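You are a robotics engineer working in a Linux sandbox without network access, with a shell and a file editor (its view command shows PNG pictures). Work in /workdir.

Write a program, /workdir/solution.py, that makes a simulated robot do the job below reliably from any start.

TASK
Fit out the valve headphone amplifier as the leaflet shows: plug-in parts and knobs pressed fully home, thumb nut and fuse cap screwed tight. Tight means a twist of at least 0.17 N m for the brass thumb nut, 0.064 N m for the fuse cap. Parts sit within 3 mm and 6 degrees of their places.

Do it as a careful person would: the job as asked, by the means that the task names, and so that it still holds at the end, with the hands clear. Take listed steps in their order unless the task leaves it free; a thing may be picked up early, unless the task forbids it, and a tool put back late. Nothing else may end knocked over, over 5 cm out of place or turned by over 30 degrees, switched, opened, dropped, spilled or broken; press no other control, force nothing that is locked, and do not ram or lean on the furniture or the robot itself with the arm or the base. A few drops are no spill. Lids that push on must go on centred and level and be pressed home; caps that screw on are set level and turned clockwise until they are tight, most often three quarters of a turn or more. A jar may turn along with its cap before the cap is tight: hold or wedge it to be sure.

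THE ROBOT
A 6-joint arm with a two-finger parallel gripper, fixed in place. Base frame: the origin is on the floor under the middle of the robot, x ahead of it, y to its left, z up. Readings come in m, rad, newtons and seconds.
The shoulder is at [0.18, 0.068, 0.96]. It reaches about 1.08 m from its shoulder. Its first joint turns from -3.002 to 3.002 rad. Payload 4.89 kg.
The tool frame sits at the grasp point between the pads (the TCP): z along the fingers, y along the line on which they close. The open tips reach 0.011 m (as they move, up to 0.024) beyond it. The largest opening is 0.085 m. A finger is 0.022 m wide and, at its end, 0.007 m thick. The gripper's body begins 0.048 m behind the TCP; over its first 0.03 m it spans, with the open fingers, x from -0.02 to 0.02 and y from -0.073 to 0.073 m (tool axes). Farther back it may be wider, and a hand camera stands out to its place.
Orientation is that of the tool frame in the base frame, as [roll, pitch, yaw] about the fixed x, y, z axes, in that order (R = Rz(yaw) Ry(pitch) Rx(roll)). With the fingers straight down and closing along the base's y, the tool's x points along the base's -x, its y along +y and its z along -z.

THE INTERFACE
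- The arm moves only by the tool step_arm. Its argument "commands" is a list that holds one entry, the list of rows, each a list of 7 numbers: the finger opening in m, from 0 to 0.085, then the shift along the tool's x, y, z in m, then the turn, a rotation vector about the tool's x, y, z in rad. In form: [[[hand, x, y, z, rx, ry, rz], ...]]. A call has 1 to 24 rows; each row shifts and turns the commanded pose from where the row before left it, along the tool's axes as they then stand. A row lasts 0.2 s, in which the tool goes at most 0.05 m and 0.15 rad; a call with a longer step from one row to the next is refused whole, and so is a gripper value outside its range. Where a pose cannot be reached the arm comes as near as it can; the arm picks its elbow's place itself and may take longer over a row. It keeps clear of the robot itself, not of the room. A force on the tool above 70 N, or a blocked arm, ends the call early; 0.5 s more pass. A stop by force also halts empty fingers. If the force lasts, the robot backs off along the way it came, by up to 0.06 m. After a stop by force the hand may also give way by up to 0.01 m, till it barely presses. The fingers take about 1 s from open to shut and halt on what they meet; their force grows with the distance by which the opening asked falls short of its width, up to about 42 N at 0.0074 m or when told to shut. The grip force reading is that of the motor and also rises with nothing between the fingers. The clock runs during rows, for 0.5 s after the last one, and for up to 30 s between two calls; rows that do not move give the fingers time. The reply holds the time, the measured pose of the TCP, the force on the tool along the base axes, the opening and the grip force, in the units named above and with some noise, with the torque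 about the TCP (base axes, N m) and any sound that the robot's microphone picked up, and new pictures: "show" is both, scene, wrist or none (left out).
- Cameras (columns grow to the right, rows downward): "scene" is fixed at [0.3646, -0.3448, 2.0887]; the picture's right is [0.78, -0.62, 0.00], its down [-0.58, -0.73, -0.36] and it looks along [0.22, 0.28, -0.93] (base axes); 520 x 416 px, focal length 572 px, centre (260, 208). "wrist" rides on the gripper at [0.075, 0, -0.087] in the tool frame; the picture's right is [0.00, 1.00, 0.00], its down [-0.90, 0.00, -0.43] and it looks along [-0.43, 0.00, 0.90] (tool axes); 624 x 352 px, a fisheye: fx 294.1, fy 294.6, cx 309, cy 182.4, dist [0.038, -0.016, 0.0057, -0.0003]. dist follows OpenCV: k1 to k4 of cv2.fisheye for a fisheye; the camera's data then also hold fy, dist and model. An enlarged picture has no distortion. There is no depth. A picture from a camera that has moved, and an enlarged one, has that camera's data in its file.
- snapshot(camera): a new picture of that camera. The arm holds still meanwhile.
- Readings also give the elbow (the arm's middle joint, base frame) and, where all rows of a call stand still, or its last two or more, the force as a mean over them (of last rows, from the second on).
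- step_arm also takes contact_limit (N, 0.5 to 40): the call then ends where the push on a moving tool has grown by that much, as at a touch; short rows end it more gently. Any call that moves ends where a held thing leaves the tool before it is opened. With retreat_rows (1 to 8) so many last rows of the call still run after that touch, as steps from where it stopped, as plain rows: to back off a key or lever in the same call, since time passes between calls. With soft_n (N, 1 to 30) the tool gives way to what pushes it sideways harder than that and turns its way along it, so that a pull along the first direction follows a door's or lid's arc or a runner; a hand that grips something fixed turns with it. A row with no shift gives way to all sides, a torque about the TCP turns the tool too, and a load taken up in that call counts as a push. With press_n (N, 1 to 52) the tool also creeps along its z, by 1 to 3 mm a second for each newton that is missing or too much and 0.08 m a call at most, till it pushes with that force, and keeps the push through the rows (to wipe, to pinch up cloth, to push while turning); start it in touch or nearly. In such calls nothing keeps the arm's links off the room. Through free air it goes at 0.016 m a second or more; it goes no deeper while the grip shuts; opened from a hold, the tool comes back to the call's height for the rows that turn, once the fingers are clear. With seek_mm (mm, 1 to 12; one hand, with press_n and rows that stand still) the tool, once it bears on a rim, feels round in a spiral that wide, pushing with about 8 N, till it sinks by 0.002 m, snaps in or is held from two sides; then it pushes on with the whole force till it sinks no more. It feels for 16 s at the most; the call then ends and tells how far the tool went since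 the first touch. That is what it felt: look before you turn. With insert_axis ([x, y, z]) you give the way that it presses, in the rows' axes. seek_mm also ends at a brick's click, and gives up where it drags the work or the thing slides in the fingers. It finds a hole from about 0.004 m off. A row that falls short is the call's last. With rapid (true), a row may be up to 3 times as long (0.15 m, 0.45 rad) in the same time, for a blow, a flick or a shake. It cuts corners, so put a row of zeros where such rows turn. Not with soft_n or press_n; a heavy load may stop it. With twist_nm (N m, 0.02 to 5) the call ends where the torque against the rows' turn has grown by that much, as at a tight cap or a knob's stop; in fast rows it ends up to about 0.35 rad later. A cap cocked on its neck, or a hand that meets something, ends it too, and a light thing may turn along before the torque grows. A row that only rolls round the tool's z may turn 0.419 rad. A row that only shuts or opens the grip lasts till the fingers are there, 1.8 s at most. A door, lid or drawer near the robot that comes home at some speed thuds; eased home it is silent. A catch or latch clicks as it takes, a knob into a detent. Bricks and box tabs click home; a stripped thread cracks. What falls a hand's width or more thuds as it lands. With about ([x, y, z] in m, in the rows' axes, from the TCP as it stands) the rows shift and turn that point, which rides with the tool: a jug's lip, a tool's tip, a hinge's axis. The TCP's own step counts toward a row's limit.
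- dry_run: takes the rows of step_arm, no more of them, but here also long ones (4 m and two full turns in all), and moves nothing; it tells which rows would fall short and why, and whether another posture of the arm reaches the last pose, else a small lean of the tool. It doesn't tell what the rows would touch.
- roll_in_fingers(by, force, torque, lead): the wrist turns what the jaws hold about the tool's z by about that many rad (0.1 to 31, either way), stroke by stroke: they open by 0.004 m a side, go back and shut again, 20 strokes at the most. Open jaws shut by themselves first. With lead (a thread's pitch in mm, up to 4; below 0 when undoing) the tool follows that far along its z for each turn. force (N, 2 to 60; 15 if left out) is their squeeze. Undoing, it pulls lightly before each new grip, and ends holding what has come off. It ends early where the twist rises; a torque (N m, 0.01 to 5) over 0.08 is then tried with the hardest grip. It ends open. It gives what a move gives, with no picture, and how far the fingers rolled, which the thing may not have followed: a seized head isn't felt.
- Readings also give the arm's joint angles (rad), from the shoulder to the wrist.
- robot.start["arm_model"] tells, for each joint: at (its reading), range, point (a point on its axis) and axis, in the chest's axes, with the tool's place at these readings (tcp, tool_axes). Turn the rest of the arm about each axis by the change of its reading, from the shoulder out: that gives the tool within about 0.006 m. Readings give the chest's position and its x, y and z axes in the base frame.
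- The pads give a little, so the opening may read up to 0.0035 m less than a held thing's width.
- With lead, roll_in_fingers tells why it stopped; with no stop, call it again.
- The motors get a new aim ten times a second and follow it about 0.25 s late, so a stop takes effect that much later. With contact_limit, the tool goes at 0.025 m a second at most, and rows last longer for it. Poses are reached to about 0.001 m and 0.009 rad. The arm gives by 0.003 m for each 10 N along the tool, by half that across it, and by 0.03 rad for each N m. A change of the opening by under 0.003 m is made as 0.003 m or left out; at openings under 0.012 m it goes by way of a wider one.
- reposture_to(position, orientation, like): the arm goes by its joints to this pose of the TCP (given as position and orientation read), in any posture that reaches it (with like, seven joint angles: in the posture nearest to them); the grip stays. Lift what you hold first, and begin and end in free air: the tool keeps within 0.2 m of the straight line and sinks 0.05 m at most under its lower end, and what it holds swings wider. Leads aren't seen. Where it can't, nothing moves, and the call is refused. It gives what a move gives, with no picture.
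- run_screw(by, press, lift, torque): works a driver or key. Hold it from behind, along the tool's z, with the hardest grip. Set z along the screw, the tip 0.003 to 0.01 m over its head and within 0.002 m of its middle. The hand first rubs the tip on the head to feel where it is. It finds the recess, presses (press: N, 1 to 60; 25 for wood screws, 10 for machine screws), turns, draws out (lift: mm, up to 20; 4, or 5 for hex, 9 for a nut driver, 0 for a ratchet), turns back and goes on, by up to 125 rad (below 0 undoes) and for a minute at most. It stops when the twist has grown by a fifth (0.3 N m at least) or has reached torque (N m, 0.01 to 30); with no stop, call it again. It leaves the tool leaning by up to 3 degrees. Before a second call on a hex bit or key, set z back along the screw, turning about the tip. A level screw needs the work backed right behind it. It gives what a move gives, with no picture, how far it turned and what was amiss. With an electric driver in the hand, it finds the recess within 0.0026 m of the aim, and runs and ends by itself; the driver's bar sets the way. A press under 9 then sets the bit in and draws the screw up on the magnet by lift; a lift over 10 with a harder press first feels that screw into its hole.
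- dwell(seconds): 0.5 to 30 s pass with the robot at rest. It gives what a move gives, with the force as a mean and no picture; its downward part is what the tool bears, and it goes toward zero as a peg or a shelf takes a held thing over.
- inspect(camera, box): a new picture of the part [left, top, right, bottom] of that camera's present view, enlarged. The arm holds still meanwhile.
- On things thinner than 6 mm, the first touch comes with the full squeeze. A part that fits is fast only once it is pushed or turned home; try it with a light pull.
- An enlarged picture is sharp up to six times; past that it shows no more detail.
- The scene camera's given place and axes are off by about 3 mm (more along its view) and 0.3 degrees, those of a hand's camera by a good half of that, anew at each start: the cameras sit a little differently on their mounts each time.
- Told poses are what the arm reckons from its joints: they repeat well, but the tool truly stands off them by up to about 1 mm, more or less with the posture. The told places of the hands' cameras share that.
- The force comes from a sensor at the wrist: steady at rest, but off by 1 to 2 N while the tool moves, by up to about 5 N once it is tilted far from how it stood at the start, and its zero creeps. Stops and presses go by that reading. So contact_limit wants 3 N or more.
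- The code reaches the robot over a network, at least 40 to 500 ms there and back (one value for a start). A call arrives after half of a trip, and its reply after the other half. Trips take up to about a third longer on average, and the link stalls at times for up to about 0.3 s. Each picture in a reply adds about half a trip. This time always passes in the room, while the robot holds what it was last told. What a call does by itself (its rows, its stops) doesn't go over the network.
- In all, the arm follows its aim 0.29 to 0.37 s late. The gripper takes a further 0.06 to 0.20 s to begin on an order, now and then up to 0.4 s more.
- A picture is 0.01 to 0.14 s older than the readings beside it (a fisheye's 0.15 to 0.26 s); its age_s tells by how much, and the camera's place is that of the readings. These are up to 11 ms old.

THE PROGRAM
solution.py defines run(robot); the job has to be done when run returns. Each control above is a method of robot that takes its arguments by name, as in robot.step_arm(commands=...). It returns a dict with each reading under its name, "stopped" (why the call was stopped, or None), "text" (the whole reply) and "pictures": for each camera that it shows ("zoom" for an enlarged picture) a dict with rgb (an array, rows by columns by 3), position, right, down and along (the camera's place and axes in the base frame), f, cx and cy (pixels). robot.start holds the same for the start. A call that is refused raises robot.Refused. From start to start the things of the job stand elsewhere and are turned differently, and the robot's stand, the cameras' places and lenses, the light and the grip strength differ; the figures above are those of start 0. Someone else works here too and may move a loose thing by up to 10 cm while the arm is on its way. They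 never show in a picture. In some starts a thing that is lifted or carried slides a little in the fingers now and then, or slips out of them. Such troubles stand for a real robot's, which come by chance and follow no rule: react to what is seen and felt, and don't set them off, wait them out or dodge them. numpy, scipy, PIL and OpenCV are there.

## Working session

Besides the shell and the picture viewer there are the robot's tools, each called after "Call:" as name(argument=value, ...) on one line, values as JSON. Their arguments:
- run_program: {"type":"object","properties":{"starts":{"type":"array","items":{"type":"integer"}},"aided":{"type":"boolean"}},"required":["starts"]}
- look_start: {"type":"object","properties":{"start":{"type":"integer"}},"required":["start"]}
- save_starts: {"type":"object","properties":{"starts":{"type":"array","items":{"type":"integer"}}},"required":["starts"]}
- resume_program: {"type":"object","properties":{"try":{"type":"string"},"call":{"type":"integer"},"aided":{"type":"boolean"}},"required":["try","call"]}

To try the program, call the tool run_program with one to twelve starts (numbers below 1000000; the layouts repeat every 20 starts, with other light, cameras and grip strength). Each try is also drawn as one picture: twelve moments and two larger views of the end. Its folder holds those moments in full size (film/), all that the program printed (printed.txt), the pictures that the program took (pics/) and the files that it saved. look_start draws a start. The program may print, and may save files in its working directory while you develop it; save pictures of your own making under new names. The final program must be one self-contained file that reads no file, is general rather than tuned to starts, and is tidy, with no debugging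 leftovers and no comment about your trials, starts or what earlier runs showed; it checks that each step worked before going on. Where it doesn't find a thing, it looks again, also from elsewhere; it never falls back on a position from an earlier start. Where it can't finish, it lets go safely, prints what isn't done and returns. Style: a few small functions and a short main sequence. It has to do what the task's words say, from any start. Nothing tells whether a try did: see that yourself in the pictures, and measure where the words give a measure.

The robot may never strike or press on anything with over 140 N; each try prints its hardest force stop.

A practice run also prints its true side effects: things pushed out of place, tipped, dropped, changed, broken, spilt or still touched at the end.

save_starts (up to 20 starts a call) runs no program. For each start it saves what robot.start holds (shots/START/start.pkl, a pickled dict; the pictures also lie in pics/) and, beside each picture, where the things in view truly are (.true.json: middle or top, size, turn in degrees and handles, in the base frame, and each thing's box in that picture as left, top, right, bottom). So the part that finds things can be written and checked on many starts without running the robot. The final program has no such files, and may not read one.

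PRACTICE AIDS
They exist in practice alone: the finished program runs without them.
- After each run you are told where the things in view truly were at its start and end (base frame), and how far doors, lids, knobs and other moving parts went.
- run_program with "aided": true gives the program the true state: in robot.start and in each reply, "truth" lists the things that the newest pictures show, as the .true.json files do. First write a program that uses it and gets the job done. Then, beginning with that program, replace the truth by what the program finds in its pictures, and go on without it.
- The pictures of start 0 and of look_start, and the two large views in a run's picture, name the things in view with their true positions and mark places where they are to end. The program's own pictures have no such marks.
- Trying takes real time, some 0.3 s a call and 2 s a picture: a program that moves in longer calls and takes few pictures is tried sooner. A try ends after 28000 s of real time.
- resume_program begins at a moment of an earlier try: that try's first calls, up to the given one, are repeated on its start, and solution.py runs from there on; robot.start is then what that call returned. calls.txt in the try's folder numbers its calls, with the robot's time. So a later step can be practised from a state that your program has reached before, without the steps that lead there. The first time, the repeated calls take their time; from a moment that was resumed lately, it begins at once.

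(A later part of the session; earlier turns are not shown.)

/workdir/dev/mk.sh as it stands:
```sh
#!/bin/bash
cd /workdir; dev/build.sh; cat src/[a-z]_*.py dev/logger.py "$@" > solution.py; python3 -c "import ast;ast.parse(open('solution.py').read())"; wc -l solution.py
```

```bash
cd /workdir; cat src/g_work.py; cat dev/logger.py; cat dev/build.sh
```

```text
# ---------------------------------------------------------------- handling

ATTEMPTS = 8


def travel(bench, goal, load=None):
    """Takes the tool up, across and down to the goal, just high enough to clear everything."""
    arm, bodies = bench.arm, bench.obstacles()
    points = gripper(max(arm.hand, arm.opening)).cloud(10)
    points = np.vstack([points, load.cloud(8)]) if load else points
    for height in np.arange(TABLE + 110, TABLE + 300, 15):
        start, end = (raised(pose, max(0, height - pose[2, 3])) for pose in (arm.aim, goal))
        if all(gaps(pose, points, near(bodies, pose[:3, 3], 300)).min() > 14 for pose in path(start, end, 20)):
            break
    LOG.note("travel", height=height)  # DEV
    if not arm.move(start, end, goal, step=25 if load else 45):
        raise Trouble(arm.reply["stopped"])


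def holding(arm, kind):
    return arm.hand == 0 and abs(arm.opening - kind.grip) < 2.5


def check_hold(arm, kind):
    if not holding(arm, kind):
        raise Trouble("it is not in the fingers")


def between_fingers(arm, part):
    """The gripped part in the tool's frame. The fingers centre it."""
    held = part.at(inv(arm.tool) @ part.pose)
    return held.at(frame((0, -held.middle[1], 0)) @ held.pose)


def let_go(arm, kind):
    arm.grip(kind.grip + SLACK)
    arm.move(raised(arm.aim, kind.depth + 35), step=20)


def close_up(arm, part):
    return arm.picture(put(part.pose, part.top / 2 * UP), part.top / 2 + 35)


def pick(bench, part, grasp):
    """Measures the part from close by, grips and lifts it. Gives the part as held, in the tool's frame."""
    arm, kind = bench.arm, part.kind
    arm.hand = kind.grip + SLACK
    travel(bench, raised(part.pose @ grasp, kind.depth + 35))
    bench.loose.remove(part)
    view, others = close_up(arm, part), bench.things()
    seen = view.search(part, 4, others)[1]
    seen = fit([view], seen, (20, 20, 0, 0, 0, 0.3 * (part.lying or not part.round)), frame(seen.middle), others)
    LOG.note("pick", name=kind.name, score=view.agreement(seen, others), was=part.pose, seen=seen.pose, mount=arm.mount)  # DEV
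    if view.agreement(seen, others) < 0.55:
        raise Trouble("it is not where it was")
    part.pose = seen.pose
    LOG.note("fitted", pose=part.pose)  # DEV
    arm.move(raised(part.pose @ grasp, kind.depth + 8))
    if not arm.move(part.pose @ grasp, contact_limit=6):
        raise Trouble("the fingers met something")
    arm.grip(0)
    check_hold(arm, kind)
    held = between_fingers(arm, part)
    if not arm.move(raised(arm.aim, kind.entry + 15 if kind.slot else 20), step=10, contact_limit=15):
        raise Trouble(arm.reply["stopped"])
    return held


def in_hand(arm, held):
    """Looks how far the part has slid between the fingers. A slanting hand also sees how it leans."""
    check_hold(arm, held.kind)
    part, tries = held.at(arm.tool @ held.pose), []
    view = arm.picture(put(part.pose, (part.top / 2 - 5) * UP), part.top / 2 + 30)
    plumb = frame(arm.place) @ pointing_down(heading(arm.tool[:3, 1]) - np.pi / 2)
    for basis, slide in product((plumb, arm.tool), range(-9, held.kind.depth, 3)):
        way = basis[:3, 2]
        seen = fit([view], part.at(frame(slide * way) @ part.pose), (0, 1, 5, 0, 0, 0), basis, spans=(2, 1, 0.6))
        tries.append((view.agreement(seen), way * (way @ (seen.place - part.place))))
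    score, slid = max(tries, key=lambda entry: entry[0] - 0.01 * norm(entry[1]))
    seen = part.at(frame(slid) @ part.pose)
    if tilt_of(arm.tool) > 0.5:
        seen = fit([view], seen, (3, 1, 5, 0, 0.1, 0), plumb, spans=(3, 2, 1, 0.6))
        score = view.agreement(seen)
    LOG.note("hand", name=held.kind.name, score=view.agreement(part), after=score, held=held.pose, seen=inv(arm.tool) @ seen.pose)  # DEV
    if score < 0.55:
        raise Trouble("it sits askew in the fingers")
    return between_fingers(arm, seen)


def set_down(bench, held, target):
    """Lowers the held part till it rests, and lets go of it."""
    arm, tool = bench.arm, target @ inv(held.pose)
    travel(bench, raised(tool, held.kind.entry + 15 if held.kind.slot else 20), held)
    arm.move(raised(tool, -9), step=2.5, contact_limit=4)
    arm.press(1, 3)
    let_go(arm, held.kind)
    arm.rise()


def recheck_chassis(bench, point, load):
    """Measures the chassis again from close by. Gives the change of its pose."""
    view, others = bench.arm.picture(point, 100), [load, *bench.things(but=bench.chassis)]
    seen = fit([view], bench.chassis, (3, 3, 0, 0, 0, 0.01), frame(point), others)
    LOG.note("chassis", score=view.agreement(seen, others), was=bench.chassis.pose, seen=seen.pose, point=point)  # DEV
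    if view.agreement(seen, others) < 0.5:
        raise Trouble("the chassis is not where it was")
    return bench.move_chassis(seen.pose)


def standing_proud(arm, held, target):
    return (arm.tool @ held.pose - target)[2, 3]


def twiddle(bench, held, target, step, idle):
    """Turns the pressed part bit by bit, the way that its socket twists it. True once its pins are at their holes."""
    arm, hand = bench.arm, gripper(held.kind.grip + SLACK).cloud(10)
    for _ in range(32):
        LOG.note("twiddle", gap=standing_proud(arm, held, target), twist=arm.twist - idle, step=step)  # DEV
        if (arm.twist - idle) * np.sign(step) < -0.05:
            step *= -0.6
        if standing_proud(arm, held, target) < held.kind.sunk or abs(step) < 0.007:
            return True
        change = target @ frame(turn=step * UP) @ inv(target)
        if awkwardness(change @ arm.aim, hand, bench.things()) > COLLISION:
            break
        arm.press(12, 4, change)
    return False


def push_in(bench, held, target, way_round, **feeling):
    """Lowers the held part and pushes it into its place. False if it does not find the way in."""
    arm, kind, home = bench.arm, held.kind, target @ inv(held.pose)
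    arm.move(*[raised(home, kind.entry + 4)] * 3)
    arm.heard, idle = "", arm.twist
    arm.move(raised(home, -2), step=2.5, contact_limit=4)
    LOG.note("touch", gap=standing_proud(arm, held, target))  # DEV
    if kind.snap or standing_proud(arm, held, target) > kind.sunk:
        arm.press(12 if kind.snap else 8, 10, **feeling)
        LOG.note("touch", gap=standing_proud(arm, held, target) + 100 * len(feeling))  # DEV
    check_hold(arm, kind)
    if standing_proud(arm, held, target) < kind.sunk or kind.keyed and twiddle(bench, held, target, way_round, idle):
        for force in range(21, kind.snap + 1, 9):
            arm.press(force, 6)
    found = "snap" in arm.heard or standing_proud(arm, held, target) < (4 if kind.snap else kind.sunk)
    arm.press(2, 5)
    LOG.note("seat", name=kind.name, off=arm.place - home[:3, 3], heard=arm.heard)  # DEV
    return found


def seat(bench, held, target):
    """Gets the held part into its place, measuring both anew for each try. Gives the part as seated."""
    arm = bench.arm
    for feeling, way_round in product(({}, {"seek_mm": 4}), (0.026, -0.026)):
        arm.move(raised(target @ inv(held.pose), held.kind.entry + 20))
        held = in_hand(arm, held)
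        target = recheck_chassis(bench, target[:3, 3], held.at(arm.tool @ held.pose)) @ target
        if push_in(bench, held, target, way_round, **feeling):
            return held.at(target)
        arm.move(raised(arm.aim, held.kind.entry + 20 - standing_proud(arm, held, target)), step=8)
    raise Trouble("it does not go in")


def thumb(arm, part):
    """Presses on the part's top with the shut finger tips."""
    top = arm.aim.copy()
    tips = put(top, [(x, 0, finger_reach(0)) for x in (0, -11, 11)])
    lowest = tips[:, 2].min()
    top[:3, 3] += put(part.pose, part.top * UP) - (*tips[tips[:, 2] < lowest + 6].mean(0)[:2], lowest)
    arm.grip(0)
    arm.move(raised(top, part.kind.entry + 3))
    if arm.move(raised(top, -6), step=2.5, contact_limit=4):
        raise Trouble("it is not in its place")
    arm.press(36, 15)
    proud = arm.place[2] - top[2, 3]
    arm.press(2, 5)
    LOG.note("thumb", off=arm.place - top[:3, 3], heard=arm.heard)  # DEV
    arm.move(raised(top, 35), step=20)
    arm.grip(part.kind.grip + SLACK)
    if proud > 1.5 and "snap" not in arm.heard:
        raise Trouble("it does not go home")


def tighten(arm, kind):
    pitch, torque = kind.thread
    for _ in range(4):
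        arm.read(arm.robot.roll_in_fingers(by=31, force=30, torque=torque, lead=pitch))
        if "torque asked for" in (arm.reply["stopped"] or ""):
            return
    raise Trouble("it does not tighten")


def confirm(bench, part):
    """Looks whether the part sits in its place."""
    view, others = close_up(bench.arm, part), bench.things()
    seen = fit([view], part, (1, 0, 5, 0, 0, 0), frame(part.place, heading(bench.arm.tool[:3, 1]) * UP), others)
    LOG.note("done", name=part.kind.name, score=view.agreement(part, others), after=view.agreement(seen, others), pose=part.pose, dz=seen.place[2] - part.place[2])  # DEV
    if view.agreement(seen, others) < 0.55:
        raise Trouble("it does not sit in its place")
    bench.fitted.append(part)


def install(bench, held, target):
    arm, kind = bench.arm, held.kind
    travel(bench, raised(target @ inv(held.pose), kind.entry + 20), held)
    part = seat(bench, held, target)
    if kind.thread:
        tighten(arm, kind)
    let_go(arm, kind)
    if kind.snap and "snap" not in arm.heard:
        thumb(arm, part)
    confirm(bench, part)


def advance(bench, kind):
    """Fits a part of this kind, or puts it down so that it can be fitted next time."""
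    move, final = next_move(bench, kind)
    LOG.note("plan", name=kind.name, cost=move.cost, grasp=move.grasp, target=move.target, final=final)  # DEV
    held = pick(bench, move.part, move.grasp)
    try:
        (install if final else set_down)(bench, held, move.target)
    except Trouble:
        if holding(bench.arm, kind):
            set_down(bench, held, move.part.pose)
            bench.loose.append(move.part)
        raise
    if not final:
        bench.loose.append(bench.examine([held.at(move.target)])[1])


def recover(bench, kind, swing):
    """Takes the open hand up and looks at everything afresh."""
    arm, standing = bench.arm, [part for part in bench.loose if part.upright]
    arm.grip(kind.grip + SLACK)
    arm.rise()
    arm.hand = WIDE_OPEN
    bench.take_stock(bench.look_round(swing), lambda sought: ([part for part in standing if part.kind is sought], 5))


def fit_all(bench, kind):
    for attempt in range(ATTEMPTS):
        try:
            advance(bench, kind)
        except Trouble as trouble:
            print(f"{kind.name}: {trouble}")
            LOG.note("trouble", name=kind.name, what=str(trouble))  # DEV
            recover(bench, kind, (0, 0.6, -0.6)[attempt % 3])
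        if not bench.homes(kind):
            return
    raise Trouble(f"the {kind.name} cannot be fitted")


def run(robot):
    arm, to_do = Arm(robot), list(LEAFLET)
    try:
        bench = Bench(arm)
        while to_do:
            fit_all(bench, to_do[0])
            to_do.pop(0)
    except Trouble as trouble:
        print(f"Stopped, as {trouble}. Not done: {', '.join(kind.name for kind in to_do)}.")
    arm.rise()


# ---- development only
import pickle as _pickle
np.set_printoptions(precision=2, suppress=True, linewidth=200)
class _Logged:
    def __init__(s, robot):
        s._r = robot; s.start = robot.start; s.Refused = robot.Refused; s.log = [('start', {}, s._slim(robot.start))]
    def _slim(s, r):
        r = dict(r); r['pictures'] = {k: {a: b for a, b in p.items() if a != 'rgb'} for k, p in (r.get('pictures') or {}).items()}
        return r
    def __getattr__(s, name):
        f = getattr(s._r, name)
        def call(**kw):
            r = f(**kw); s.log.append((name, kw, s._slim(r))); return r
        return call
    def note(s, tag, **kw): s.log.append(('note', tag, kw))
_run = run
def run(robot):
    global LOG
    LOG = _Logged(robot)
    try: _run(LOG)
    finally: _pickle.dump(LOG.log, open('log.pkl', 'wb'))
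#!/bin/bash
# build.sh [extra files]: joins src/*.py into /tmp/core.py
cat /workdir/src/[a-z]_*.py > /tmp/core.py
```

```bash
cd /workdir; dev/mk.sh
```

```text
1179 solution.py
```

Call:
run_program(starts=[170,171,172,173,174,175,176,177,178,179], aided=true)

```text
start 170: the program ran to its end; ended at 967 s after 340 calls; force stops 0; side effects: none; picture: runs/022_start170/film.png
truly, at the start (base frame, m): amplifier chassis middle [0.4, -0.614, 0.797], turned -140.0 degrees; valve screen middle [0.271, -0.429, 0.778], turned -128.0 degrees; valve screen middle [0.221, -0.575, 0.778], turned -47.0 degrees; transformer cover middle [0.422, -0.284, 0.766], turned 163.0 degrees; large valve middle [0.573, -0.516, 0.815], turned -135.0 degrees; small valve middle [0.53, -0.474, 0.796], turned -135.0 degrees; capacitor middle [0.489, -0.433, 0.791], turned -135.0 degrees; control knob middle [0.28, -0.501, 0.749], turned 85.0 degrees; large valve middle [0.269, -0.82, 0.815], turned -135.0 degrees; small valve middle [0.226, -0.778, 0.796], turned -135.0 degrees; capacitor middle [0.185, -0.737, 0.791], turned -135.0 degrees; control knob middle [0.181, -0.655, 0.749], turned -124.0 degrees; brass thumb nut middle [0.221, -0.465, 0.747], turned 102.0 degrees; fuse cap middle [0.202, -0.891, 0.752], turned -36.0 degrees; jack adapter middle [0.145, -0.697, 0.77], turned -135.0 degrees
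truly, at the end (base frame, m): amplifier chassis middle [0.4, -0.614, 0.797], turned -140.0 degrees; valve screen middle [0.477, -0.538, 0.828], turned -163.0 degrees; valve screen middle [0.312, -0.678, 0.828], turned -67.0 degrees; transformer cover middle [0.433, -0.652, 0.816], turned 130.0 degrees; large valve middle [0.512, -0.591, 0.846], turned -140.0 degrees; small valve middle [0.477, -0.538, 0.828], turned 130.0 degrees; capacitor middle [0.359, -0.646, 0.822], turned -140.0 degrees; control knob middle [0.407, -0.527, 0.803], turned 110.0 degrees; large valve middle [0.36, -0.721, 0.846], turned -140.0 degrees; small valve middle [0.313, -0.678, 0.828], turned 130.0 degrees; capacitor middle [0.438, -0.579, 0.822], turned -140.0 degrees; control knob middle [0.313, -0.607, 0.803], turned -69.0 degrees; brass thumb nut middle [0.433, -0.652, 0.85], turned 149.0 degrees; fuse cap middle [0.391, -0.603, 0.816], turned 85.0 degrees; jack adapter middle [0.359, -0.565, 0.818], turned -110.0 degrees; amplifier leaflet middle [0.541, -0.792, 0.873], turned -133.0 degrees
transformer cover: it is not where it was

start 171: the program ran to its end; ended at 886 s after 312 calls; force stops 0; side effects: none; picture: runs/022_start171/film.png
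truly, at the start (base frame, m): amplifier chassis middle [0.516, -0.565, 0.797], turned -127.0 degrees; valve screen middle [0.351, -0.526, 0.778], turned 121.0 degrees; valve screen middle [0.275, -0.479, 0.778], turned 71.0 degrees; transformer cover middle [0.758, -0.347, 0.766], turned -55.0 degrees; fuse middle [0.59, -0.322, 0.778], turned -135.0 degrees; large valve middle [0.714, -0.445, 0.815], turned -135.0 degrees; small valve middle [0.672, -0.403, 0.796], turned -135.0 degrees; capacitor middle [0.615, -0.357, 0.786], turned 158.0 degrees; control knob middle [0.687, -0.481, 0.749], turned 138.0 degrees; large valve middle [0.41, -0.75, 0.815], turned -135.0 degrees; small valve middle [0.368, -0.707, 0.796], turned -135.0 degrees; capacitor middle [0.327, -0.666, 0.791], turned -135.0 degrees; control knob middle [0.304, -0.57, 0.749], turned 174.0 degrees; brass thumb nut middle [0.489, -0.392, 0.747], turned 52.0 degrees; fuse cap middle [0.371, -0.781, 0.752], turned 56.0 degrees; jack adapter middle [0.286, -0.626, 0.77], turned -135.0 degrees
truly, at the end (base frame, m): amplifier chassis middle [0.517, -0.565, 0.797], turned -127.0 degrees; valve screen middle [0.574, -0.473, 0.828], turned 99.0 degrees; valve screen middle [0.445, -0.647, 0.828], turned 50.0 degrees; transformer cover middle [0.556, -0.595, 0.816], turned -126.0 degrees; large valve middle [0.62, -0.518, 0.846], turned -127.0 degrees; small valve middle [0.574, -0.474, 0.828], turned 143.0 degrees; capacitor middle [0.484, -0.606, 0.822], turned -127.0 degrees; control knob middle [0.43, -0.578, 0.803], turned -124.0 degrees; small valve middle [0.446, -0.647, 0.828], turned 143.0 degrees; capacitor middle [0.546, -0.522, 0.822], turned -127.0 degrees; control knob middle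 [0.504, -0.478, 0.803], turned -103.0 degrees; brass thumb nut middle [0.557, -0.595, 0.85], turned 36.0 degrees; fuse cap middle [0.505, -0.557, 0.816], turned 143.0 degrees; jack adapter middle [0.465, -0.527, 0.818], turned -112.0 degrees; amplifier leaflet middle [0.646, -0.754, 0.873], turned -134.0 degrees; fir tree middle [0.24, -0.742, 0.772], turned -135.0 degrees

start 172: the program ran to its end; ended at 844 s after 305 calls; force stops 0; side effects: none; picture: runs/022_start172/film.png
truly, at the start (base frame, m): amplifier chassis middle [0.479, -0.676, 0.797], turned 48.0 degrees; valve screen middle [0.647, -0.406, 0.778], turned 111.0 degrees; valve screen middle [0.785, -0.524, 0.778], turned -161.0 degrees; transformer cover middle [0.454, -0.421, 0.766], turned 119.0 degrees; large valve middle [0.679, -0.552, 0.815], turned -135.0 degrees; small valve middle [0.636, -0.509, 0.796], turned -135.0 degrees; capacitor middle [0.595, -0.468, 0.791], turned -135.0 degrees; control knob middle [0.275, -0.671, 0.749], turned 64.0 degrees; large valve middle [0.375, -0.856, 0.815], turned -135.0 degrees; small valve middle [0.332, -0.813, 0.796], turned -135.0 degrees; capacitor middle [0.291, -0.772, 0.791], turned -135.0 degrees; control knob middle [0.308, -0.525, 0.749], turned -111.0 degrees; brass thumb nut middle [0.188, -0.753, 0.747], turned -79.0 degrees; fuse cap middle [0.369, -0.59, 0.752], turned 121.0 degrees; jack adapter middle [0.251, -0.732, 0.77], turned -135.0 degrees; pillar middle [0.117, -0.859, 0.83], turned -135.0 degrees
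truly, at the end (base frame, m): amplifier chassis middle [0.479, -0.676, 0.797], turned 48.0 degrees; valve screen middle [0.412, -0.762, 0.828], turned 54.0 degrees; valve screen middle [0.557, -0.601, 0.828], turned 126.0 degrees; transformer cover middle [0.441, -0.643, 0.816], turned 138.0 degrees; large valve middle [0.371, -0.714, 0.846], turned -132.0 degrees; small valve middle [0.412, -0.762, 0.828], turned 138.0 degrees; capacitor middle [0.445, -0.716, 0.822], turned -132.0 degrees; control knob middle [0.566, -0.672, 0.803], turned 82.0 degrees; large valve middle [0.505, -0.565, 0.846], turned -132.0 degrees; small valve middle [0.557, -0.602, 0.828], turned 138.0 degrees; capacitor middle [0.515, -0.639, 0.822], turned -132.0 degrees; control knob middle [0.483, -0.764, 0.803], turned -78.0 degrees; brass thumb nut middle [0.442, -0.643, 0.85], turned -21.0 degrees; fuse cap middle [0.489, -0.686, 0.816], turned 128.0 degrees; jack adapter middle [0.526, -0.719, 0.818], turned -102.0 degrees; amplifier leaflet middle [0.58, -0.886, 0.873], turned -136.0 degrees

start 173: the program ran to its end; ended at 847 s after 314 calls; force stops 0; side effects: none; picture: runs/022_start173/film.png
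truly, at the start (base frame, m): amplifier chassis middle [0.585, 0.508, 0.797], turned -41.0 degrees; valve screen middle [0.37, 0.424, 0.778], turned 89.0 degrees; valve screen middle [0.558, 0.824, 0.778], turned -44.0 degrees; transformer cover middle [0.28, 0.528, 0.766], turned 10.0 degrees; fuse middle [0.357, 0.555, 0.778], turned -45.0 degrees; large valve middle [0.481, 0.679, 0.815], turned -45.0 degrees; small valve middle [0.438, 0.636, 0.796], turned -45.0 degrees; capacitor middle [0.409, 0.603, 0.786], turned -14.0 degrees; control knob middle [0.506, 0.334, 0.749], turned 42.0 degrees; large valve middle [0.785, 0.375, 0.815], turned -45.0 degrees; small valve middle [0.742, 0.332, 0.796], turned -45.0 degrees; capacitor middle [0.701, 0.291, 0.791], turned -45.0 degrees; control knob middle [0.681, 0.341, 0.749], turned 125.0 degrees; brass thumb nut middle [0.394, 0.481, 0.747], turned 86.0 degrees; fuse cap middle [0.393, 0.349, 0.752], turned -59.0 degrees; jack adapter middle [0.661, 0.251, 0.77], turned -45.0 degrees
truly, at the end (base frame, m): amplifier chassis middle [0.585, 0.508, 0.797], turned -41.0 degrees; valve screen middle [0.498, 0.574, 0.828], turned 48.0 degrees; valve screen middle [0.661, 0.431, 0.828], turned -115.0 degrees; transformer cover middle [0.618, 0.545, 0.816], turned 49.0 degrees; large valve middle [0.547, 0.615, 0.846], turned -41.0 degrees; small valve middle [0.499, 0.573, 0.828], turned -131.0 degrees; capacitor middle [0.623, 0.472, 0.822], turned -41.0 degrees; control knob middle [0.498, 0.502, 0.803], turned 60.0 degrees; large valve middle [0.697, 0.483, 0.846], turned -41.0 degrees; small valve middle [0.661, 0.431, 0.828], turned -131.0 degrees; capacitor middle [0.545, 0.541, 0.822], turned -41.0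 degrees; control knob middle [0.591, 0.421, 0.803], turned -171.0 degrees; brass thumb nut middle [0.618, 0.546, 0.85], turned 45.0 degrees; fuse cap middle [0.576, 0.498, 0.816], turned -78.0 degrees; jack adapter middle [0.543, 0.46, 0.818], turned -25.0 degrees; amplifier leaflet middle [0.783, 0.627, 0.873], turned -45.0 degrees

start 174: the program ran to its end; ended at 880 s after 306 calls; force stops 0; side effects: none; picture: runs/022_start174/film.png
truly, at the start (base frame, m): amplifier chassis middle [0.427, -0.548, 0.797], turned -138.0 degrees; valve screen middle [0.381, -0.405, 0.778], turned 158.0 degrees; valve screen middle [0.596, -0.303, 0.778], turned 170.0 degrees; transformer cover middle [0.515, -0.21, 0.766], turned -157.0 degrees; large valve middle [0.643, -0.445, 0.815], turned -135.0 degrees; small valve middle [0.601, -0.403, 0.796], turned -135.0 degrees; capacitor middle [0.56, -0.362, 0.791], turned -135.0 degrees; control knob middle [0.313, -0.426, 0.749], turned 61.0 degrees; large valve middle [0.339, -0.75, 0.815], turned -135.0 degrees; small valve middle [0.297, -0.707, 0.796], turned -135.0 degrees; capacitor middle [0.256, -0.666, 0.791], turned -135.0 degrees; control knob middle [0.43, -0.259, 0.749], turned -56.0 degrees; brass thumb nut middle [0.144, -0.578, 0.747], turned 159.0 degrees; fuse cap middle [0.358, -0.842, 0.752], turned 64.0 degrees; jack adapter middle [0.216, -0.626, 0.77], turned -135.0 degrees
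truly, at the end (base frame, m): amplifier chassis middle [0.427, -0.548, 0.797], turned -138.0 degrees; valve screen middle [0.501, -0.469, 0.828], turned 125.0 degrees; valve screen middle [0.342, -0.615, 0.828], turned 107.0 degrees; transformer cover middle [0.46, -0.585, 0.816], turned -138.0 degrees; large valve middle [0.537, -0.521, 0.846], turned -138.0 degrees; small valve middle [0.501, -0.469, 0.828], turned 132.0 degrees; capacitor middle [0.387, -0.581, 0.822], turned -138.0 degrees; control knob middle [0.431, -0.46, 0.803], turned 89.0 degrees; large valve middle [0.39, -0.656, 0.846], turned -138.0 degrees; small valve middle [0.341, -0.615, 0.828], turned 132.0 degrees; capacitor middle [0.463, -0.511, 0.822], turned -138.0 degrees; control knob middle [0.339, -0.544, 0.803], turned -89.0 degrees; brass thumb nut middle [0.46, -0.585, 0.85], turned 176.0 degrees; fuse cap middle [0.417, -0.537, 0.816], turned 143.0 degrees; jack adapter middle [0.384, -0.501, 0.818], turned -108.0 degrees; amplifier leaflet middle [0.68, -0.635, 0.873], turned -131.0 degrees

start 175: the program ran to its end; ended at 1017 s after 343 calls; force stops 0; side effects: none; picture: runs/022_start175/film.png
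truly, at the start (base frame, m): amplifier chassis middle [0.712, 0.135, 0.797], turned -88.0 degrees; valve screen middle [0.565, 0.195, 0.778], turned 79.0 degrees; valve screen middle [0.512, 0.314, 0.778], turned 42.0 degrees; transformer cover middle [0.512, 0.433, 0.766], turned -140.0 degrees; large valve middle [0.77, 0.39, 0.815], turned -90.0 degrees; small valve middle [0.71, 0.39, 0.796], turned -90.0 degrees; capacitor middle [0.652, 0.379, 0.786], turned 91.0 degrees; control knob middle [0.692, 0.312, 0.749], turned -170.0 degrees; large valve middle [0.77, -0.04, 0.815], turned -90.0 degrees; small valve middle [0.71, -0.04, 0.796], turned -90.0 degrees; capacitor middle [0.652, -0.04, 0.791], turned -90.0 degrees; control knob middle [0.519, 0.018, 0.749], turned -167.0 degrees; brass thumb nut middle [0.568, 0.262, 0.747], turned 100.0 degrees; fuse cap middle [0.565, 0.144, 0.752], turned -49.0 degrees; jack adapter middle [0.595, -0.04, 0.77], turned -90.0 degrees
truly, at the end (base frame, m): amplifier chassis middle [0.712, 0.135, 0.797], turned -88.0 degrees; valve screen middle [0.708, 0.027, 0.828], turned 21.0 degrees; valve screen middle [0.7, 0.242, 0.828], turned 89.0 degrees; transformer cover middle [0.762, 0.136, 0.816], turned -178.0 degrees; large valve middle [0.77, 0.037, 0.846], turned -88.0 degrees; small valve middle [0.7, 0.243, 0.828], turned 2.0 degrees; capacitor middle [0.712, 0.083, 0.822], turned -88.0 degrees; control knob middle [0.652, 0.071, 0.803], turned -79.0 degrees; large valve middle [0.764, 0.237, 0.846], turned -88.0 degrees; small valve middle [0.707, 0.027, 0.828], turned -178.0 degrees; capacitor middle [0.708, 0.187, 0.822], turned -88.0 degrees; control knob middle [0.648, 0.195, 0.803], turned -120.0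 degrees; brass thumb nut middle [0.762, 0.137, 0.85], turned 133.0 degrees; fuse cap middle [0.698, 0.134, 0.816], turned 20.0 degrees; jack adapter middle [0.648, 0.133, 0.818], turned -88.0 degrees; amplifier leaflet middle [0.935, 0.186, 0.873], turned -89.0 degrees

start 176: the program ran to its end; ended at 1003 s after 351 calls; force stops 0; side effects: none; picture: runs/022_start176/film.png
truly, at the start (base frame, m): amplifier chassis middle [0.366, 0.672, 0.797], turned -49.0 degrees; valve screen middle [0.224, 0.967, 0.778], turned 131.0 degrees; valve screen middle [0.323, 0.506, 0.778], turned -175.0 degrees; transformer cover middle [0.084, 0.836, 0.766], turned -171.0 degrees; large valve middle [0.269, 0.891, 0.815], turned -45.0 degrees; small valve middle [0.226, 0.849, 0.796], turned -45.0 degrees; capacitor middle [0.185, 0.808, 0.791], turned -45.0 degrees; control knob middle [0.097, 0.693, 0.749], turned -50.0 degrees; large valve middle [0.573, 0.587, 0.815], turned -45.0 degrees; small valve middle [0.53, 0.544, 0.796], turned -45.0 degrees; capacitor middle [0.489, 0.503, 0.791], turned -45.0 degrees; control knob middle [0.17, 0.598, 0.749], turned -31.0 degrees; brass thumb nut middle [0.262, 0.528, 0.747], turned -58.0 degrees; fuse cap middle [0.534, 0.451, 0.752], turned 82.0 degrees; jack adapter middle [0.449, 0.463, 0.77], turned -45.0 degrees; peg tier middle [-0.046, 0.88, 0.756], turned -45.0 degrees
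truly, at the end (base frame, m): amplifier chassis middle [0.366, 0.672, 0.797], turned -49.0 degrees; valve screen middle [0.43, 0.584, 0.828], turned 128.0 degrees; valve screen middle [0.289, 0.748, 0.828], turned -123.0 degrees; transformer cover middle [0.404, 0.705, 0.816], turned 131.0 degrees; large valve middle [0.473, 0.632, 0.846], turned -49.0 degrees; small valve middle [0.43, 0.585, 0.828], turned -49.0 degrees; capacitor middle [0.398, 0.631, 0.822], turned -49.0 degrees; control knob middle [0.279, 0.679, 0.803], turned -54.0 degrees; large valve middle [0.343, 0.784, 0.846], turned -49.0 degrees; small valve middle [0.29, 0.749, 0.828], turned 41.0 degrees; capacitor middle [0.331, 0.71, 0.822], turned -49.0 degrees; control knob middle [0.359, 0.584, 0.803], turned -59.0 degrees; brass thumb nut middle [0.404, 0.704, 0.85], turned -52.0 degrees; fuse cap middle [0.356, 0.663, 0.816], turned -169.0 degrees; jack adapter middle [0.318, 0.63, 0.818], turned -19.0 degrees; amplifier leaflet middle [0.526, 0.844, 0.873], turned -44.0 degrees
knob: it is not where it was

start 177: the program ran to its end; ended at 873 s after 314 calls; force stops 0; side effects: none; picture: runs/022_start177/film.png
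truly, at the start (base frame, m): amplifier chassis middle [0.479, -0.528, 0.797], turned -140.0 degrees; valve screen middle [0.655, -0.251, 0.778], turned 69.0 degrees; valve screen middle [0.463, -0.328, 0.778], turned 158.0 degrees; transformer cover middle [0.347, -0.439, 0.766], turned 122.0 degrees; large valve middle [0.679, -0.41, 0.815], turned -135.0 degrees; small valve middle [0.636, -0.368, 0.796], turned -135.0 degrees; capacitor middle [0.595, -0.327, 0.791], turned -135.0 degrees; control knob middle [0.207, -0.509, 0.749], turned 141.0 degrees; large valve middle [0.375, -0.714, 0.815], turned -135.0 degrees; small valve middle [0.332, -0.672, 0.796], turned -135.0 degrees; capacitor middle [0.298, -0.624, 0.786], turned -8.0 degrees; control knob middle [0.261, -0.454, 0.749], turned 105.0 degrees; brass thumb nut middle [0.465, -0.219, 0.747], turned -14.0 degrees; fuse cap middle [0.283, -0.529, 0.752], turned -104.0 degrees; jack adapter middle [0.251, -0.59, 0.77], turned -135.0 degrees; peg tier middle [0.668, -0.095, 0.756], turned -135.0 degrees
truly, at the end (base frame, m): amplifier chassis middle [0.479, -0.528, 0.797], turned -140.0 degrees; valve screen middle [0.392, -0.592, 0.828], turned -41.0 degrees; valve screen middle [0.556, -0.453, 0.828], turned 124.0 degrees; transformer cover middle [0.511, -0.567, 0.816], turned 130.0 degrees; large valve middle [0.591, -0.505, 0.846], turned -140.0 degrees; small valve middle [0.556, -0.452, 0.828], turned 130.0 degrees; capacitor middle [0.517, -0.493, 0.822], turned -140.0 degrees; control knob middle [0.486, -0.441, 0.803], turned -179.0 degrees; large valve middle [0.439, -0.635, 0.846], turned -140.0 degrees; small valve middle [0.392, -0.592, 0.828], turned 130.0 degrees; capacitor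 middle [0.438, -0.561, 0.822], turned -140.0 degrees; control knob middle [0.392, -0.521, 0.803], turned 100.0 degrees; brass thumb nut middle [0.512, -0.566, 0.85], turned -42.0 degrees; fuse cap middle [0.47, -0.518, 0.816], turned 50.0 degrees; jack adapter middle [0.438, -0.48, 0.818], turned -109.0 degrees; amplifier leaflet middle [0.621, -0.696, 0.873], turned -137.0 degrees

start 178: the program ran to its end; ended at 887 s after 307 calls; force stops 0; side effects: none; picture: runs/022_start178/film.png
truly, at the start (base frame, m): amplifier chassis middle [0.542, -0.63, 0.797], turned -137.0 degrees; valve screen middle [0.538, -0.382, 0.778], turned 69.0 degrees; valve screen middle [0.624, -0.261, 0.778], turned 55.0 degrees; transformer cover middle [0.568, -0.298, 0.766], turned -129.0 degrees; large valve middle [0.714, -0.516, 0.815], turned -135.0 degrees; small valve middle [0.672, -0.474, 0.796], turned -135.0 degrees; capacitor middle [0.631, -0.433, 0.791], turned -135.0 degrees; control knob middle [0.779, -0.436, 0.749], turned 171.0 degrees; large valve middle [0.41, -0.82, 0.815], turned -135.0 degrees; small valve middle [0.368, -0.778, 0.796], turned -135.0 degrees; capacitor middle [0.327, -0.737, 0.791], turned -135.0 degrees; control knob middle [0.389, -0.581, 0.749], turned -163.0 degrees; brass thumb nut middle [0.409, -0.442, 0.747], turned 180.0 degrees; fuse cap middle [0.444, -0.542, 0.752], turned 100.0 degrees; jack adapter middle [0.286, -0.697, 0.77], turned -135.0 degrees; fir tree middle [0.191, -0.764, 0.772], turned -135.0 degrees
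truly, at the end (base frame, m): amplifier chassis middle [0.543, -0.63, 0.797], turned -137.0 degrees; valve screen middle [0.616, -0.551, 0.828], turned 7.0 degrees; valve screen middle [0.459, -0.698, 0.828], turned -67.0 degrees; transformer cover middle [0.577, -0.667, 0.816], turned -47.0 degrees; large valve middle [0.653, -0.602, 0.846], turned -137.0 degrees; small valve middle [0.616, -0.55, 0.828], turned 133.0 degrees; capacitor middle [0.503, -0.664, 0.822], turned -137.0 degrees; control knob middle [0.455, -0.627, 0.803], turned 78.0 degrees; large valve middle [0.507, -0.739, 0.846], turned -137.0 degrees; small valve middle [0.458, -0.698, 0.828], turned 133.0 degrees; capacitor middle [0.579, -0.593, 0.822], turned -137.0 degrees; control knob middle [0.545, -0.542, 0.803], turned -149.0 degrees; brass thumb nut middle [0.577, -0.667, 0.85], turned 174.0 degrees; fuse cap middle [0.533, -0.62, 0.816], turned 106.0 degrees; jack adapter middle [0.499, -0.583, 0.818], turned -107.0 degrees; amplifier leaflet middle [0.685, -0.783, 0.873], turned -136.0 degrees

start 179: the program ran to its end; ended at 834 s after 305 calls; force stops 0; side effects: none; picture: runs/022_start179/film.png
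truly, at the start (base frame, m): amplifier chassis middle [0.773, -0.058, 0.797], turned -85.0 degrees; valve screen middle [0.574, -0.157, 0.778], turned -53.0 degrees; valve screen middle [0.721, 0.229, 0.778], turned -139.0 degrees; transformer cover middle [0.547, 0.033, 0.766], turned -84.0 degrees; fuse middle [0.645, 0.14, 0.778], turned -90.0 degrees; large valve middle [0.82, 0.14, 0.815], turned -90.0 degrees; small valve middle [0.76, 0.14, 0.796], turned -90.0 degrees; capacitor middle [0.702, 0.14, 0.791], turned -90.0 degrees; control knob middle [0.55, -0.272, 0.749], turned -157.0 degrees; large valve middle [0.82, -0.29, 0.815], turned -90.0 degrees; small valve middle [0.76, -0.29, 0.796], turned -90.0 degrees; capacitor middle [0.702, -0.29, 0.791], turned -90.0 degrees; control knob middle [0.832, -0.393, 0.749], turned -63.0 degrees; brass thumb nut middle [0.623, -0.086, 0.747], turned 2.0 degrees; fuse cap middle [0.571, -0.089, 0.752], turned -135.0 degrees; jack adapter middle [0.645, -0.29, 0.77], turned -90.0 degrees
truly, at the end (base frame, m): amplifier chassis middle [0.773, -0.058, 0.797], turned -85.0 degrees; valve screen middle [0.757, 0.049, 0.828], turned -64.0 degrees; valve screen middle [0.775, -0.166, 0.828], turned 166.0 degrees; transformer cover middle [0.823, -0.054, 0.816], turned -85.0 degrees; large valve middle [0.82, 0.046, 0.846], turned -85.0 degrees; small valve middle [0.757, 0.049, 0.828], turned -175.0 degrees; capacitor middle [0.776, -0.11, 0.822], turned -85.0 degrees; control knob middle [0.707, -0.001, 0.803], turned -107.0 degrees; large valve middle [0.837, -0.153, 0.846], turned -85.0 degrees; small valve middle [0.775, -0.166, 0.828], turned -175.0 degrees; capacitor middle [0.767, -0.007, 0.822],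 turned -85.0 degrees; control knob middle [0.717, -0.125, 0.803], turned 17.0 degrees; brass thumb nut middle [0.823, -0.054, 0.85], turned -27.0 degrees; fuse cap middle [0.76, -0.059, 0.816], turned -64.0 degrees; jack adapter middle [0.71, -0.063, 0.818], turned -55.0 degrees; amplifier leaflet middle [0.991, -0.064, 0.873], turned -90.0 degrees
```

```bash
cd /workdir; cat dev/fin.py; python3 dev/fin.py 022 2>&1 | tail -40; ls pics start0 start0/pics | head -40
```

```text
from rv import *
def final(run):
    log=pickle.load(open(f'/workdir/runs/{run}/log.pkl','rb')); T={}
    for n,kw,r in log:
        if n!='note' and truth_of(r): last=truth_of(r)
    ch=[t for t in last if t['name']=='amplifier chassis'][0]; B=body_of(ch).pose
    out=[]
    for t in last:
        n=NAMES.get(t['name'],t['name'])
        if n in KIND:
            p=C.put(np.linalg.inv(B),1000*np.array(t['centre'])); k=KIND[n]; b=C.Body(k.solids,np.eye(4)); m=(b.top+(b.centre-b.half)[:,2].min())/2
            d=min((p-np.array(q)-m*C.UP for q in k.places),key=np.linalg.norm)
            out.append('%s %s t%d y%d'%(n[:3]+n[-3:],d.round(1),t['tilt'],(t['yaw']-ch['yaw']+45)%90-45))
    print(run,'; '.join(out))
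if __name__=='__main__':
    for r in sys.argv[1:]: final(r)
Traceback (most recent call last):
  File "/workdir/dev/fin.py", line 16, in <module>
    for r in sys.argv[1:]: final(r)
                           ~~~~~^^^
  File "/workdir/dev/fin.py", line 3, in final
    log=pickle.load(open(f'/workdir/runs/{run}/log.pkl','rb')); T={}
                    ~~~~^^^^^^^^^^^^^^^^^^^^^^^^^^^^^^^^^^^^^
FileNotFoundError: [Errno 2] No such file or directory: '/workdir/runs/022/log.pkl'
pics:

start0:
pics

start0/pics:
000_scene.json
000_scene.png
000_wrist.json
000_wrist.png
```

View /workdir/runs/022_start175/film.png

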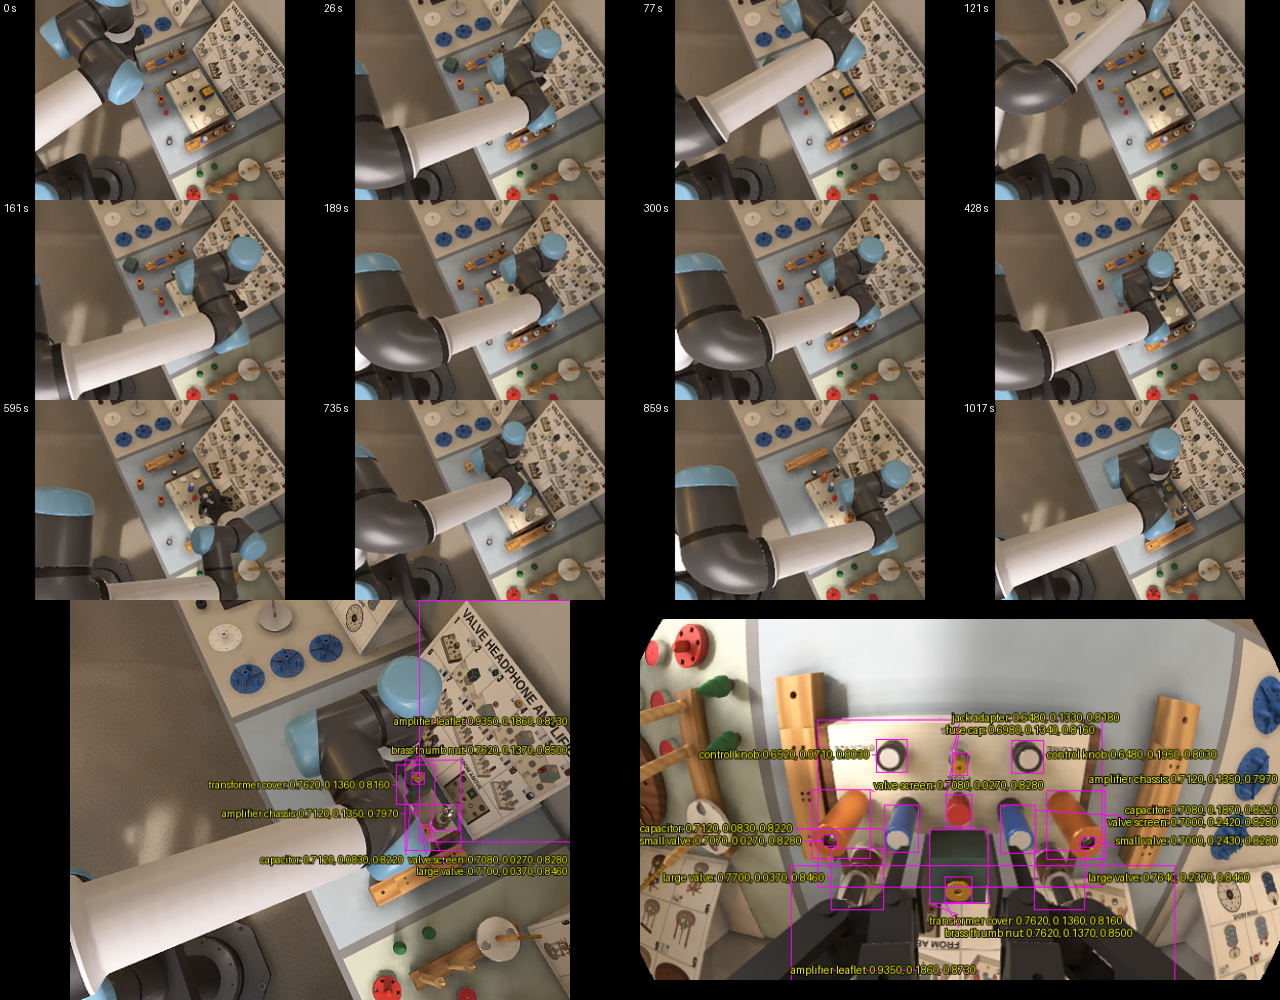

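```bash
cd /workdir/dev; python3 fin.py $(cd ../runs; ls -d 022_*) 2>&1 | tail -40; python3 t19.py 022 2>&1 | tail -30; cat t19.py; ls ../runs/022_start175; ls ../runs/022_start175/pics | wc -l
```

```text
022_start170 valeen [ 0.2 -0.7  0.1] t0 y-23; valeen [0.6 0.5 0.1] t0 y-17; traver [-0.9  0.3 -0.2] t0 y0; larlve [-0.6 -0.6 -0.2] t0 y0; smalve [ 0.2 -0.7  0.2] t0 y0; captor [-0.   0.2 -0.3] t0 y0; knonob [ 0.7 -0.1 -0.1] t0 y-20; larlve [-0.6  1.3 -0.2] t0 y0; smalve [-0.2  1.1  0.2] t0 y0; captor [ 0.4 -0.4 -0.3] t0 y0; knonob [ 0.1  0.7 -0.1] t0 y-19; thunut [-0.9  0.3  0. ] t0 y19; fuscap [-0.2 -0.2  0.2] t0 y-45; jacter [-0.1  0.1 -0.2] t1 y30
022_start171 valeen [ 0.2 -1.8  0.1] t0 y-44; valeen [ 0.8 -0.2  0.1] t0 y-3; traver [ 0.5 -0.8 -0.2] t0 y1; fususe [0.2 0.4 0. ] t0 y-14; larlve [ 0.5 -1.  -0.2] t0 y0; smalve [ 1.  -1.2  0.2] t0 y0; captor [ 0.6  0.3 -0.3] t0 y0; knonob [ 0.7  0.3 -0.1] t0 y3; larlve [ 0.7  0.8 -0.2] t0 y0; smalve [0.2 0.6 0.2] t0 y0; captor [ 0.2 -0.7 -0.3] t0 y0; knonob [ 0.3 -0.7 -0.1] t0 y24; thunut [-0.1 -0.   0. ] t0 y-17; fuscap [ 0.8 -0.4  0.2] t0 y0; jacter [ 0.9 -0.4 -0.2] t1 y15
022_start172 valeen [-0.7  0.2  0.1] t0 y6; valeen [-0.1  0.2  0.1] t0 y-12; traver [-0.9  0.3 -0.2] t0 y0; larlve [-0.5 -0.2 -0.2] t0 y0; smalve [-0.7  0.2  0.2] t0 y0; captor [-0.5  0.5 -0.3] t0 y0; knonob [-0.8  0.  -0.1] t0 y34; larlve [-0.1 -0.  -0.2] t0 y0; smalve [-0.8 -0.4  0.2] t0 y0; captor [-0.4  0.  -0.3] t0 y0; knonob [-0.7  0.1 -0.1] t0 y-36; thunut [-0.2 -0.4  0. ] t0 y21; fuscap [-0.7 -0.1  0.2] t0 y-10; jacter [-0.5  0.3 -0.2] t1 y30
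022_start173 valeen [-1.   0.7  0.1] t0 y-1; valeen [-0.1 -0.3  0.1] t0 y16; traver [ 0.6 -0.4 -0.2] t0 y0; fususe [-0.2  0.5  0. ] t0 y0; larlve [ 1.1  0.8 -0.2] t0 y0; smalve [0.5 0.6 0.2] t0 y0; captor [ 0.3 -0.2 -0.3] t0 y0; knonob [ 0.3  0.4 -0.1] t0 y11; larlve [ 0.9 -0.4 -0.2] t1 y0; smalve [-0.1 -0.3  0.2] t0 y0; captor [ 0.2  0.7 -0.3] t0 y0; knonob [-0.4  0.3 -0.1] t0 y-40; thunut [-0.   0.3  0. ] t0 y-4; fuscap [-0.2  0.5  0.2] t0 y-37; jacter [-0.2  0.2 -0.2] t1 y16
022_start174 valeen [ 0.1 -1.2  0.1] t0 y-7; valeen [-0.   0.9  0.1] t0 y-25; traver [ 0.2 -0.4 -0.2] t0 y0; larlve [ 0.2 -1.5 -0.2] t0 y0; smalve [ 0.1 -1.2  0.2] t0 y0; captor [-0.2 -0.2 -0.3] t0 y0; knonob [ 0.1 -0.7 -0.1] t0 y-43; larlve [-0.2  0.5 -0.2] t0 y0; smalve [0.7 0.2 0.2] t0 y0; captor [ 0.5 -1.4 -0.3] t0 y0; knonob [ 0.7  0.1 -0.1] t0 y-41; thunut [ 0.2 -0.4  0. ] t0 y44; fuscap [ 0.1 -0.9  0.2] t0 y11; jacter [ 0.5  0.3 -0.2] t1 y30
022_start175 valeen [-0.2  0.2  0.1] t0 y19; valeen [ 0.6 -0.3  0.1] t0 y-3; traver [ 0.7  0.  -0.2] t0 y0; larlve [-0.  -0.5 -0.2] t0 y0; smalve [-0.4 -0.2  0.2] t0 y0; captor [-0.   0.2 -0.3] t0 y0; knonob [-0.1 -0.2 -0.1] t0 y9; larlve [-0.1  0.5 -0.2] t0 y0; smalve [-0.2 -0.8  0.2] t0 y0; captor [-0.1 -0.2 -0.3] t0 y0; knonob [-0.2  0.1 -0.1] t0 y-32; thunut [-0.3  0.   0. ] t0 y41; fuscap [ 0.5 -0.   0.2] t0 y18; jacter [-0.2 -0.  -0.2] t1 y0
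022_start176 valeen [ 0.4 -1.4  0.1] t0 y-3; valeen [ 0.1 -0.3  0.1] t0 y16; traver [ 0.   0.3 -0.2] t0 y0; larlve [ 0.4 -0.5 -0.2] t0 y0; smalve [-0.4 -0.8  0.2] t0 y0; captor [-0.1 -0.7 -0.3] t0 y0; knonob [-0.4  0.9 -0.1] t0 y-5; larlve [ 0.4  1.1 -0.2] t0 y0; smalve [0.  1.2 0.2] t0 y0; captor [ 0.4  0.5 -0.3] t0 y0; knonob [-0.2 -1.  -0.1] t0 y-10; thunut [ 0.8 -0.3  0. ] t0 y-3; fuscap [0.2 0.5 0.2] t0 y-30; jacter [ 0.2  0.2 -0.2] t1 y30
022_start177 valeen [-0.2  1.1  0.1] t0 y9; valeen [0.8 0.  0.1] t0 y-6; traver [ 0.6  0.4 -0.2] t0 y0; larlve [-0.6 -0.6 -0.2] t0 y0; smalve [ 0.2 -0.7  0.2] t0 y0; captor [ 0.4 -0.4 -0.3] t0 y0; knonob [ 0.7 -0.1 -0.1] t0 y-39; larlve [-0.6  1.3 -0.2] t0 y0; smalve [-0.2  1.1  0.2] t0 y0; captor [ 0.6  0.9 -0.3] t0 y0; knonob [ 0.1  0.7 -0.1] t0 y-30; thunut [-0.9  0.3  0. ] t0 y8; fuscap [0.5 0.6 0.2] t0 y10; jacter [ 0.6  0.9 -0.2] t1 y31
022_start178 valeen [0.7 0.  0.1] t0 y-36; valeen [-0.2  0.4  0.1] t0 y-20; traver [ 0.4  0.2 -0.2] t0 y0; larlve [ 0.5 -0.5 -0.2] t0 y0; smalve [ 0.1 -0.7  0.2] t0 y0; captor [ 0.4 -0.4 -0.3] t0 y0; knonob [ 0.3 -0.2 -0.1] t0 y35; larlve [ 0.7  0.2 -0.2] t0 y0; smalve [ 0.5 -0.2  0.2] t0 y0; captor [ 0.4 -0.5 -0.3] t0 y0; knonob [ 0.5 -1.  -0.1] t0 y-12; thunut [0.4 0.2 0. ] t0 y41; fuscap [ 0.5 -0.1  0.2] t0 y-27; jacter [ 0.1 -0.4 -0.2] t1 y30
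022_start179 valeen [0.  1.4 0.1] t0 y21; valeen [-0.2  0.6  0.1] t0 y-19; traver [ 0.4  0.2 -0.2] t0 y0; fususe [-0.1  1.   0. ] t0 y0; larlve [ 0.5  0.9 -0.2] t0 y0; smalve [0.  1.4 0.2] t0 y0; captor [ 0.1  0.5 -0.3] t0 y0; knonob [-0.5  1.2 -0.1] t0 y-22; larlve [ 0.2  0.5 -0.2] t0 y0; smalve [-0.2  0.6  0.2] t0 y0; captor [ 0.7  0.5 -0.3] t0 y0; knonob [-0.1  0.4 -0.1] t0 y12; thunut [0.4 0.2 0. ] t0 y-32; fuscap [-0.1  1.   0.2] t0 y21; jacter [-0.5  0.8 -0.2] t1 y30
019_start134 
019_start135 !capacitor:t where it was
019_start136 transformer cover tooltilt0 d[0.3 0.4 6. ] t0; thumb nut tooltilt0 d[0.1 1.  2.6] t1; small valve tooltilt7 d[0.1 0.1 3.7] t0
019_start137 
019_start138 
019_start139 
020_start140 thumb nut tooltilt0 d[ 0.9  0.3 -2.5] t0
020_start141 small valve tooltilt0 d[ 0.9 -0.4  2.8] t0; knob tooltilt0 d[ 0.8  0.2 -3.6] t1
020_start142 
020_start143 !transformer cover:e measured one; !transformer cover:t where it was; !transformer cover:t where it was; !transformer cover:t where it was; !thumb nut: met something; !thumb nut: met something; !thumb nut: met something; !thumb nut: met something; !thumb nut: met something; fuse tooltilt7 d[11.6 -0.3 -4. ] t56; fuse cap tooltilt0 d[ 0.  -1.2  0.1] t15; !fuse cap:t where it was; capacitor tooltilt0 d[  1.5  -0.6 -15.6] t23; !capacitor:in the fingers; capacitor tooltilt0 d[10.2 -0.7 -4.6] t59; !capacitor:in the fingers; !capacitor:in the fingers; capacitor tooltilt52 d[  3.6  -1.5 -15.3] t48; !capacitor:in the fingers; large valve tooltilt0 d[-0.5 -0.5  6.2] t0
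020_start144 !fuse:t where it was; !fuse:t where it was; !fuse:in the fingers; !fuse:t where it was; !small valve:t where it was; small valve tooltilt48 d[ 2.1 -1.  -2.7] t1
020_start147 
021_start145 
021_start146 
021_start148 !transformer cover:t where it was; !transformer cover:t where it was; !transformer cover:t where it was; !transformer cover:t where it was; !transformer cover:t where it was; !transformer cover:t where it was
021_start149 
021_start150 
021_start152 
021_start154 !transformer cover:t where it was; !transformer cover:t where it was
021_start156 
022_start170 !transformer cover:t where it was; fuse cap tooltilt1 d[-0.6 -0.3 -3.1] t1; capacitor tooltilt1 d[-1.4 -0.   2.5] t0
022_start171 
022_start172 
022_start173 small valve tooltilt0 d[0.9 0.3 3.4] t0
022_start174 
022_start175 
022_start176 valve screen tooltilt1 d[-0.3 -0.4  3.4] t1; !knob:t where it was
022_start177 
022_start178 
022_start179 
from rv import *
from sm import truth_near,mid
for r in sorted(glob.glob('../runs/01[2-9]*/log.pkl')+glob.glob('../runs/0[2-9]*/log.pkl')):
    r=r.split('/')[2]; out=[]
    for e in events(r):
        g=e['tag']
        if g=='plan': kind=KIND[e['name']]; grasp=e.get('grasp')
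        if g=='hand' and e['shot']['truth']:
            T=e['shot']['tool']; m=mid(kind,T@e['held']); t=truth_near(e,kind.name,m)
            if t is None: continue
            d=T[:3,:3].T@(1000*np.array(t['centre'])-m)
            if np.linalg.norm(d)>2.4 or t['tilt']>2: out.append('%s tooltilt%.0f d%s t%d'%(kind.name,np.degrees(np.arccos(min(1,-T[2,2]))),d.round(1),t['tilt']))
        if g=='trouble' and ('where it was' in e['what'] or 'fingers' in e['what'] or 'left' in e['what']): out.append('!'+e['name']+':'+e['what'][-14:])
    print(r,'; '.join(out))
calls.txt
film
film.png
log.pkl
pics
printed.txt
solution.py
172
```

```bash
cd /workdir; ls runs | head -30; ls /tmp/*.png 2>/dev/null | head -50; ls runs/001*/ runs/001*/pics | head -60
```

```text
002_start1
003_start4
004_start4
005_start4
006_start4
007_start4
008_start4
009_start4
010_start20
010_start21
010_start22
010_start23
010_start25
010_start26
010_start27
010_start28
010_start30
010_start31
010_start33
010_start35
011_start40
011_start42
012_start40
012_start42
013_start41
013_start43
013_start45
013_start46
014_start47
014_start48
/tmp/a.png
/tmp/b.png
/tmp/m.png
/tmp/m0.png
/tmp/m1.png
/tmp/o_019_start133.png
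/tmp/o_019_start134.pngls: cannot access 'runs/001*/': No such file or directory
ls: cannot access 'runs/001*/pics': No such file or directory
```

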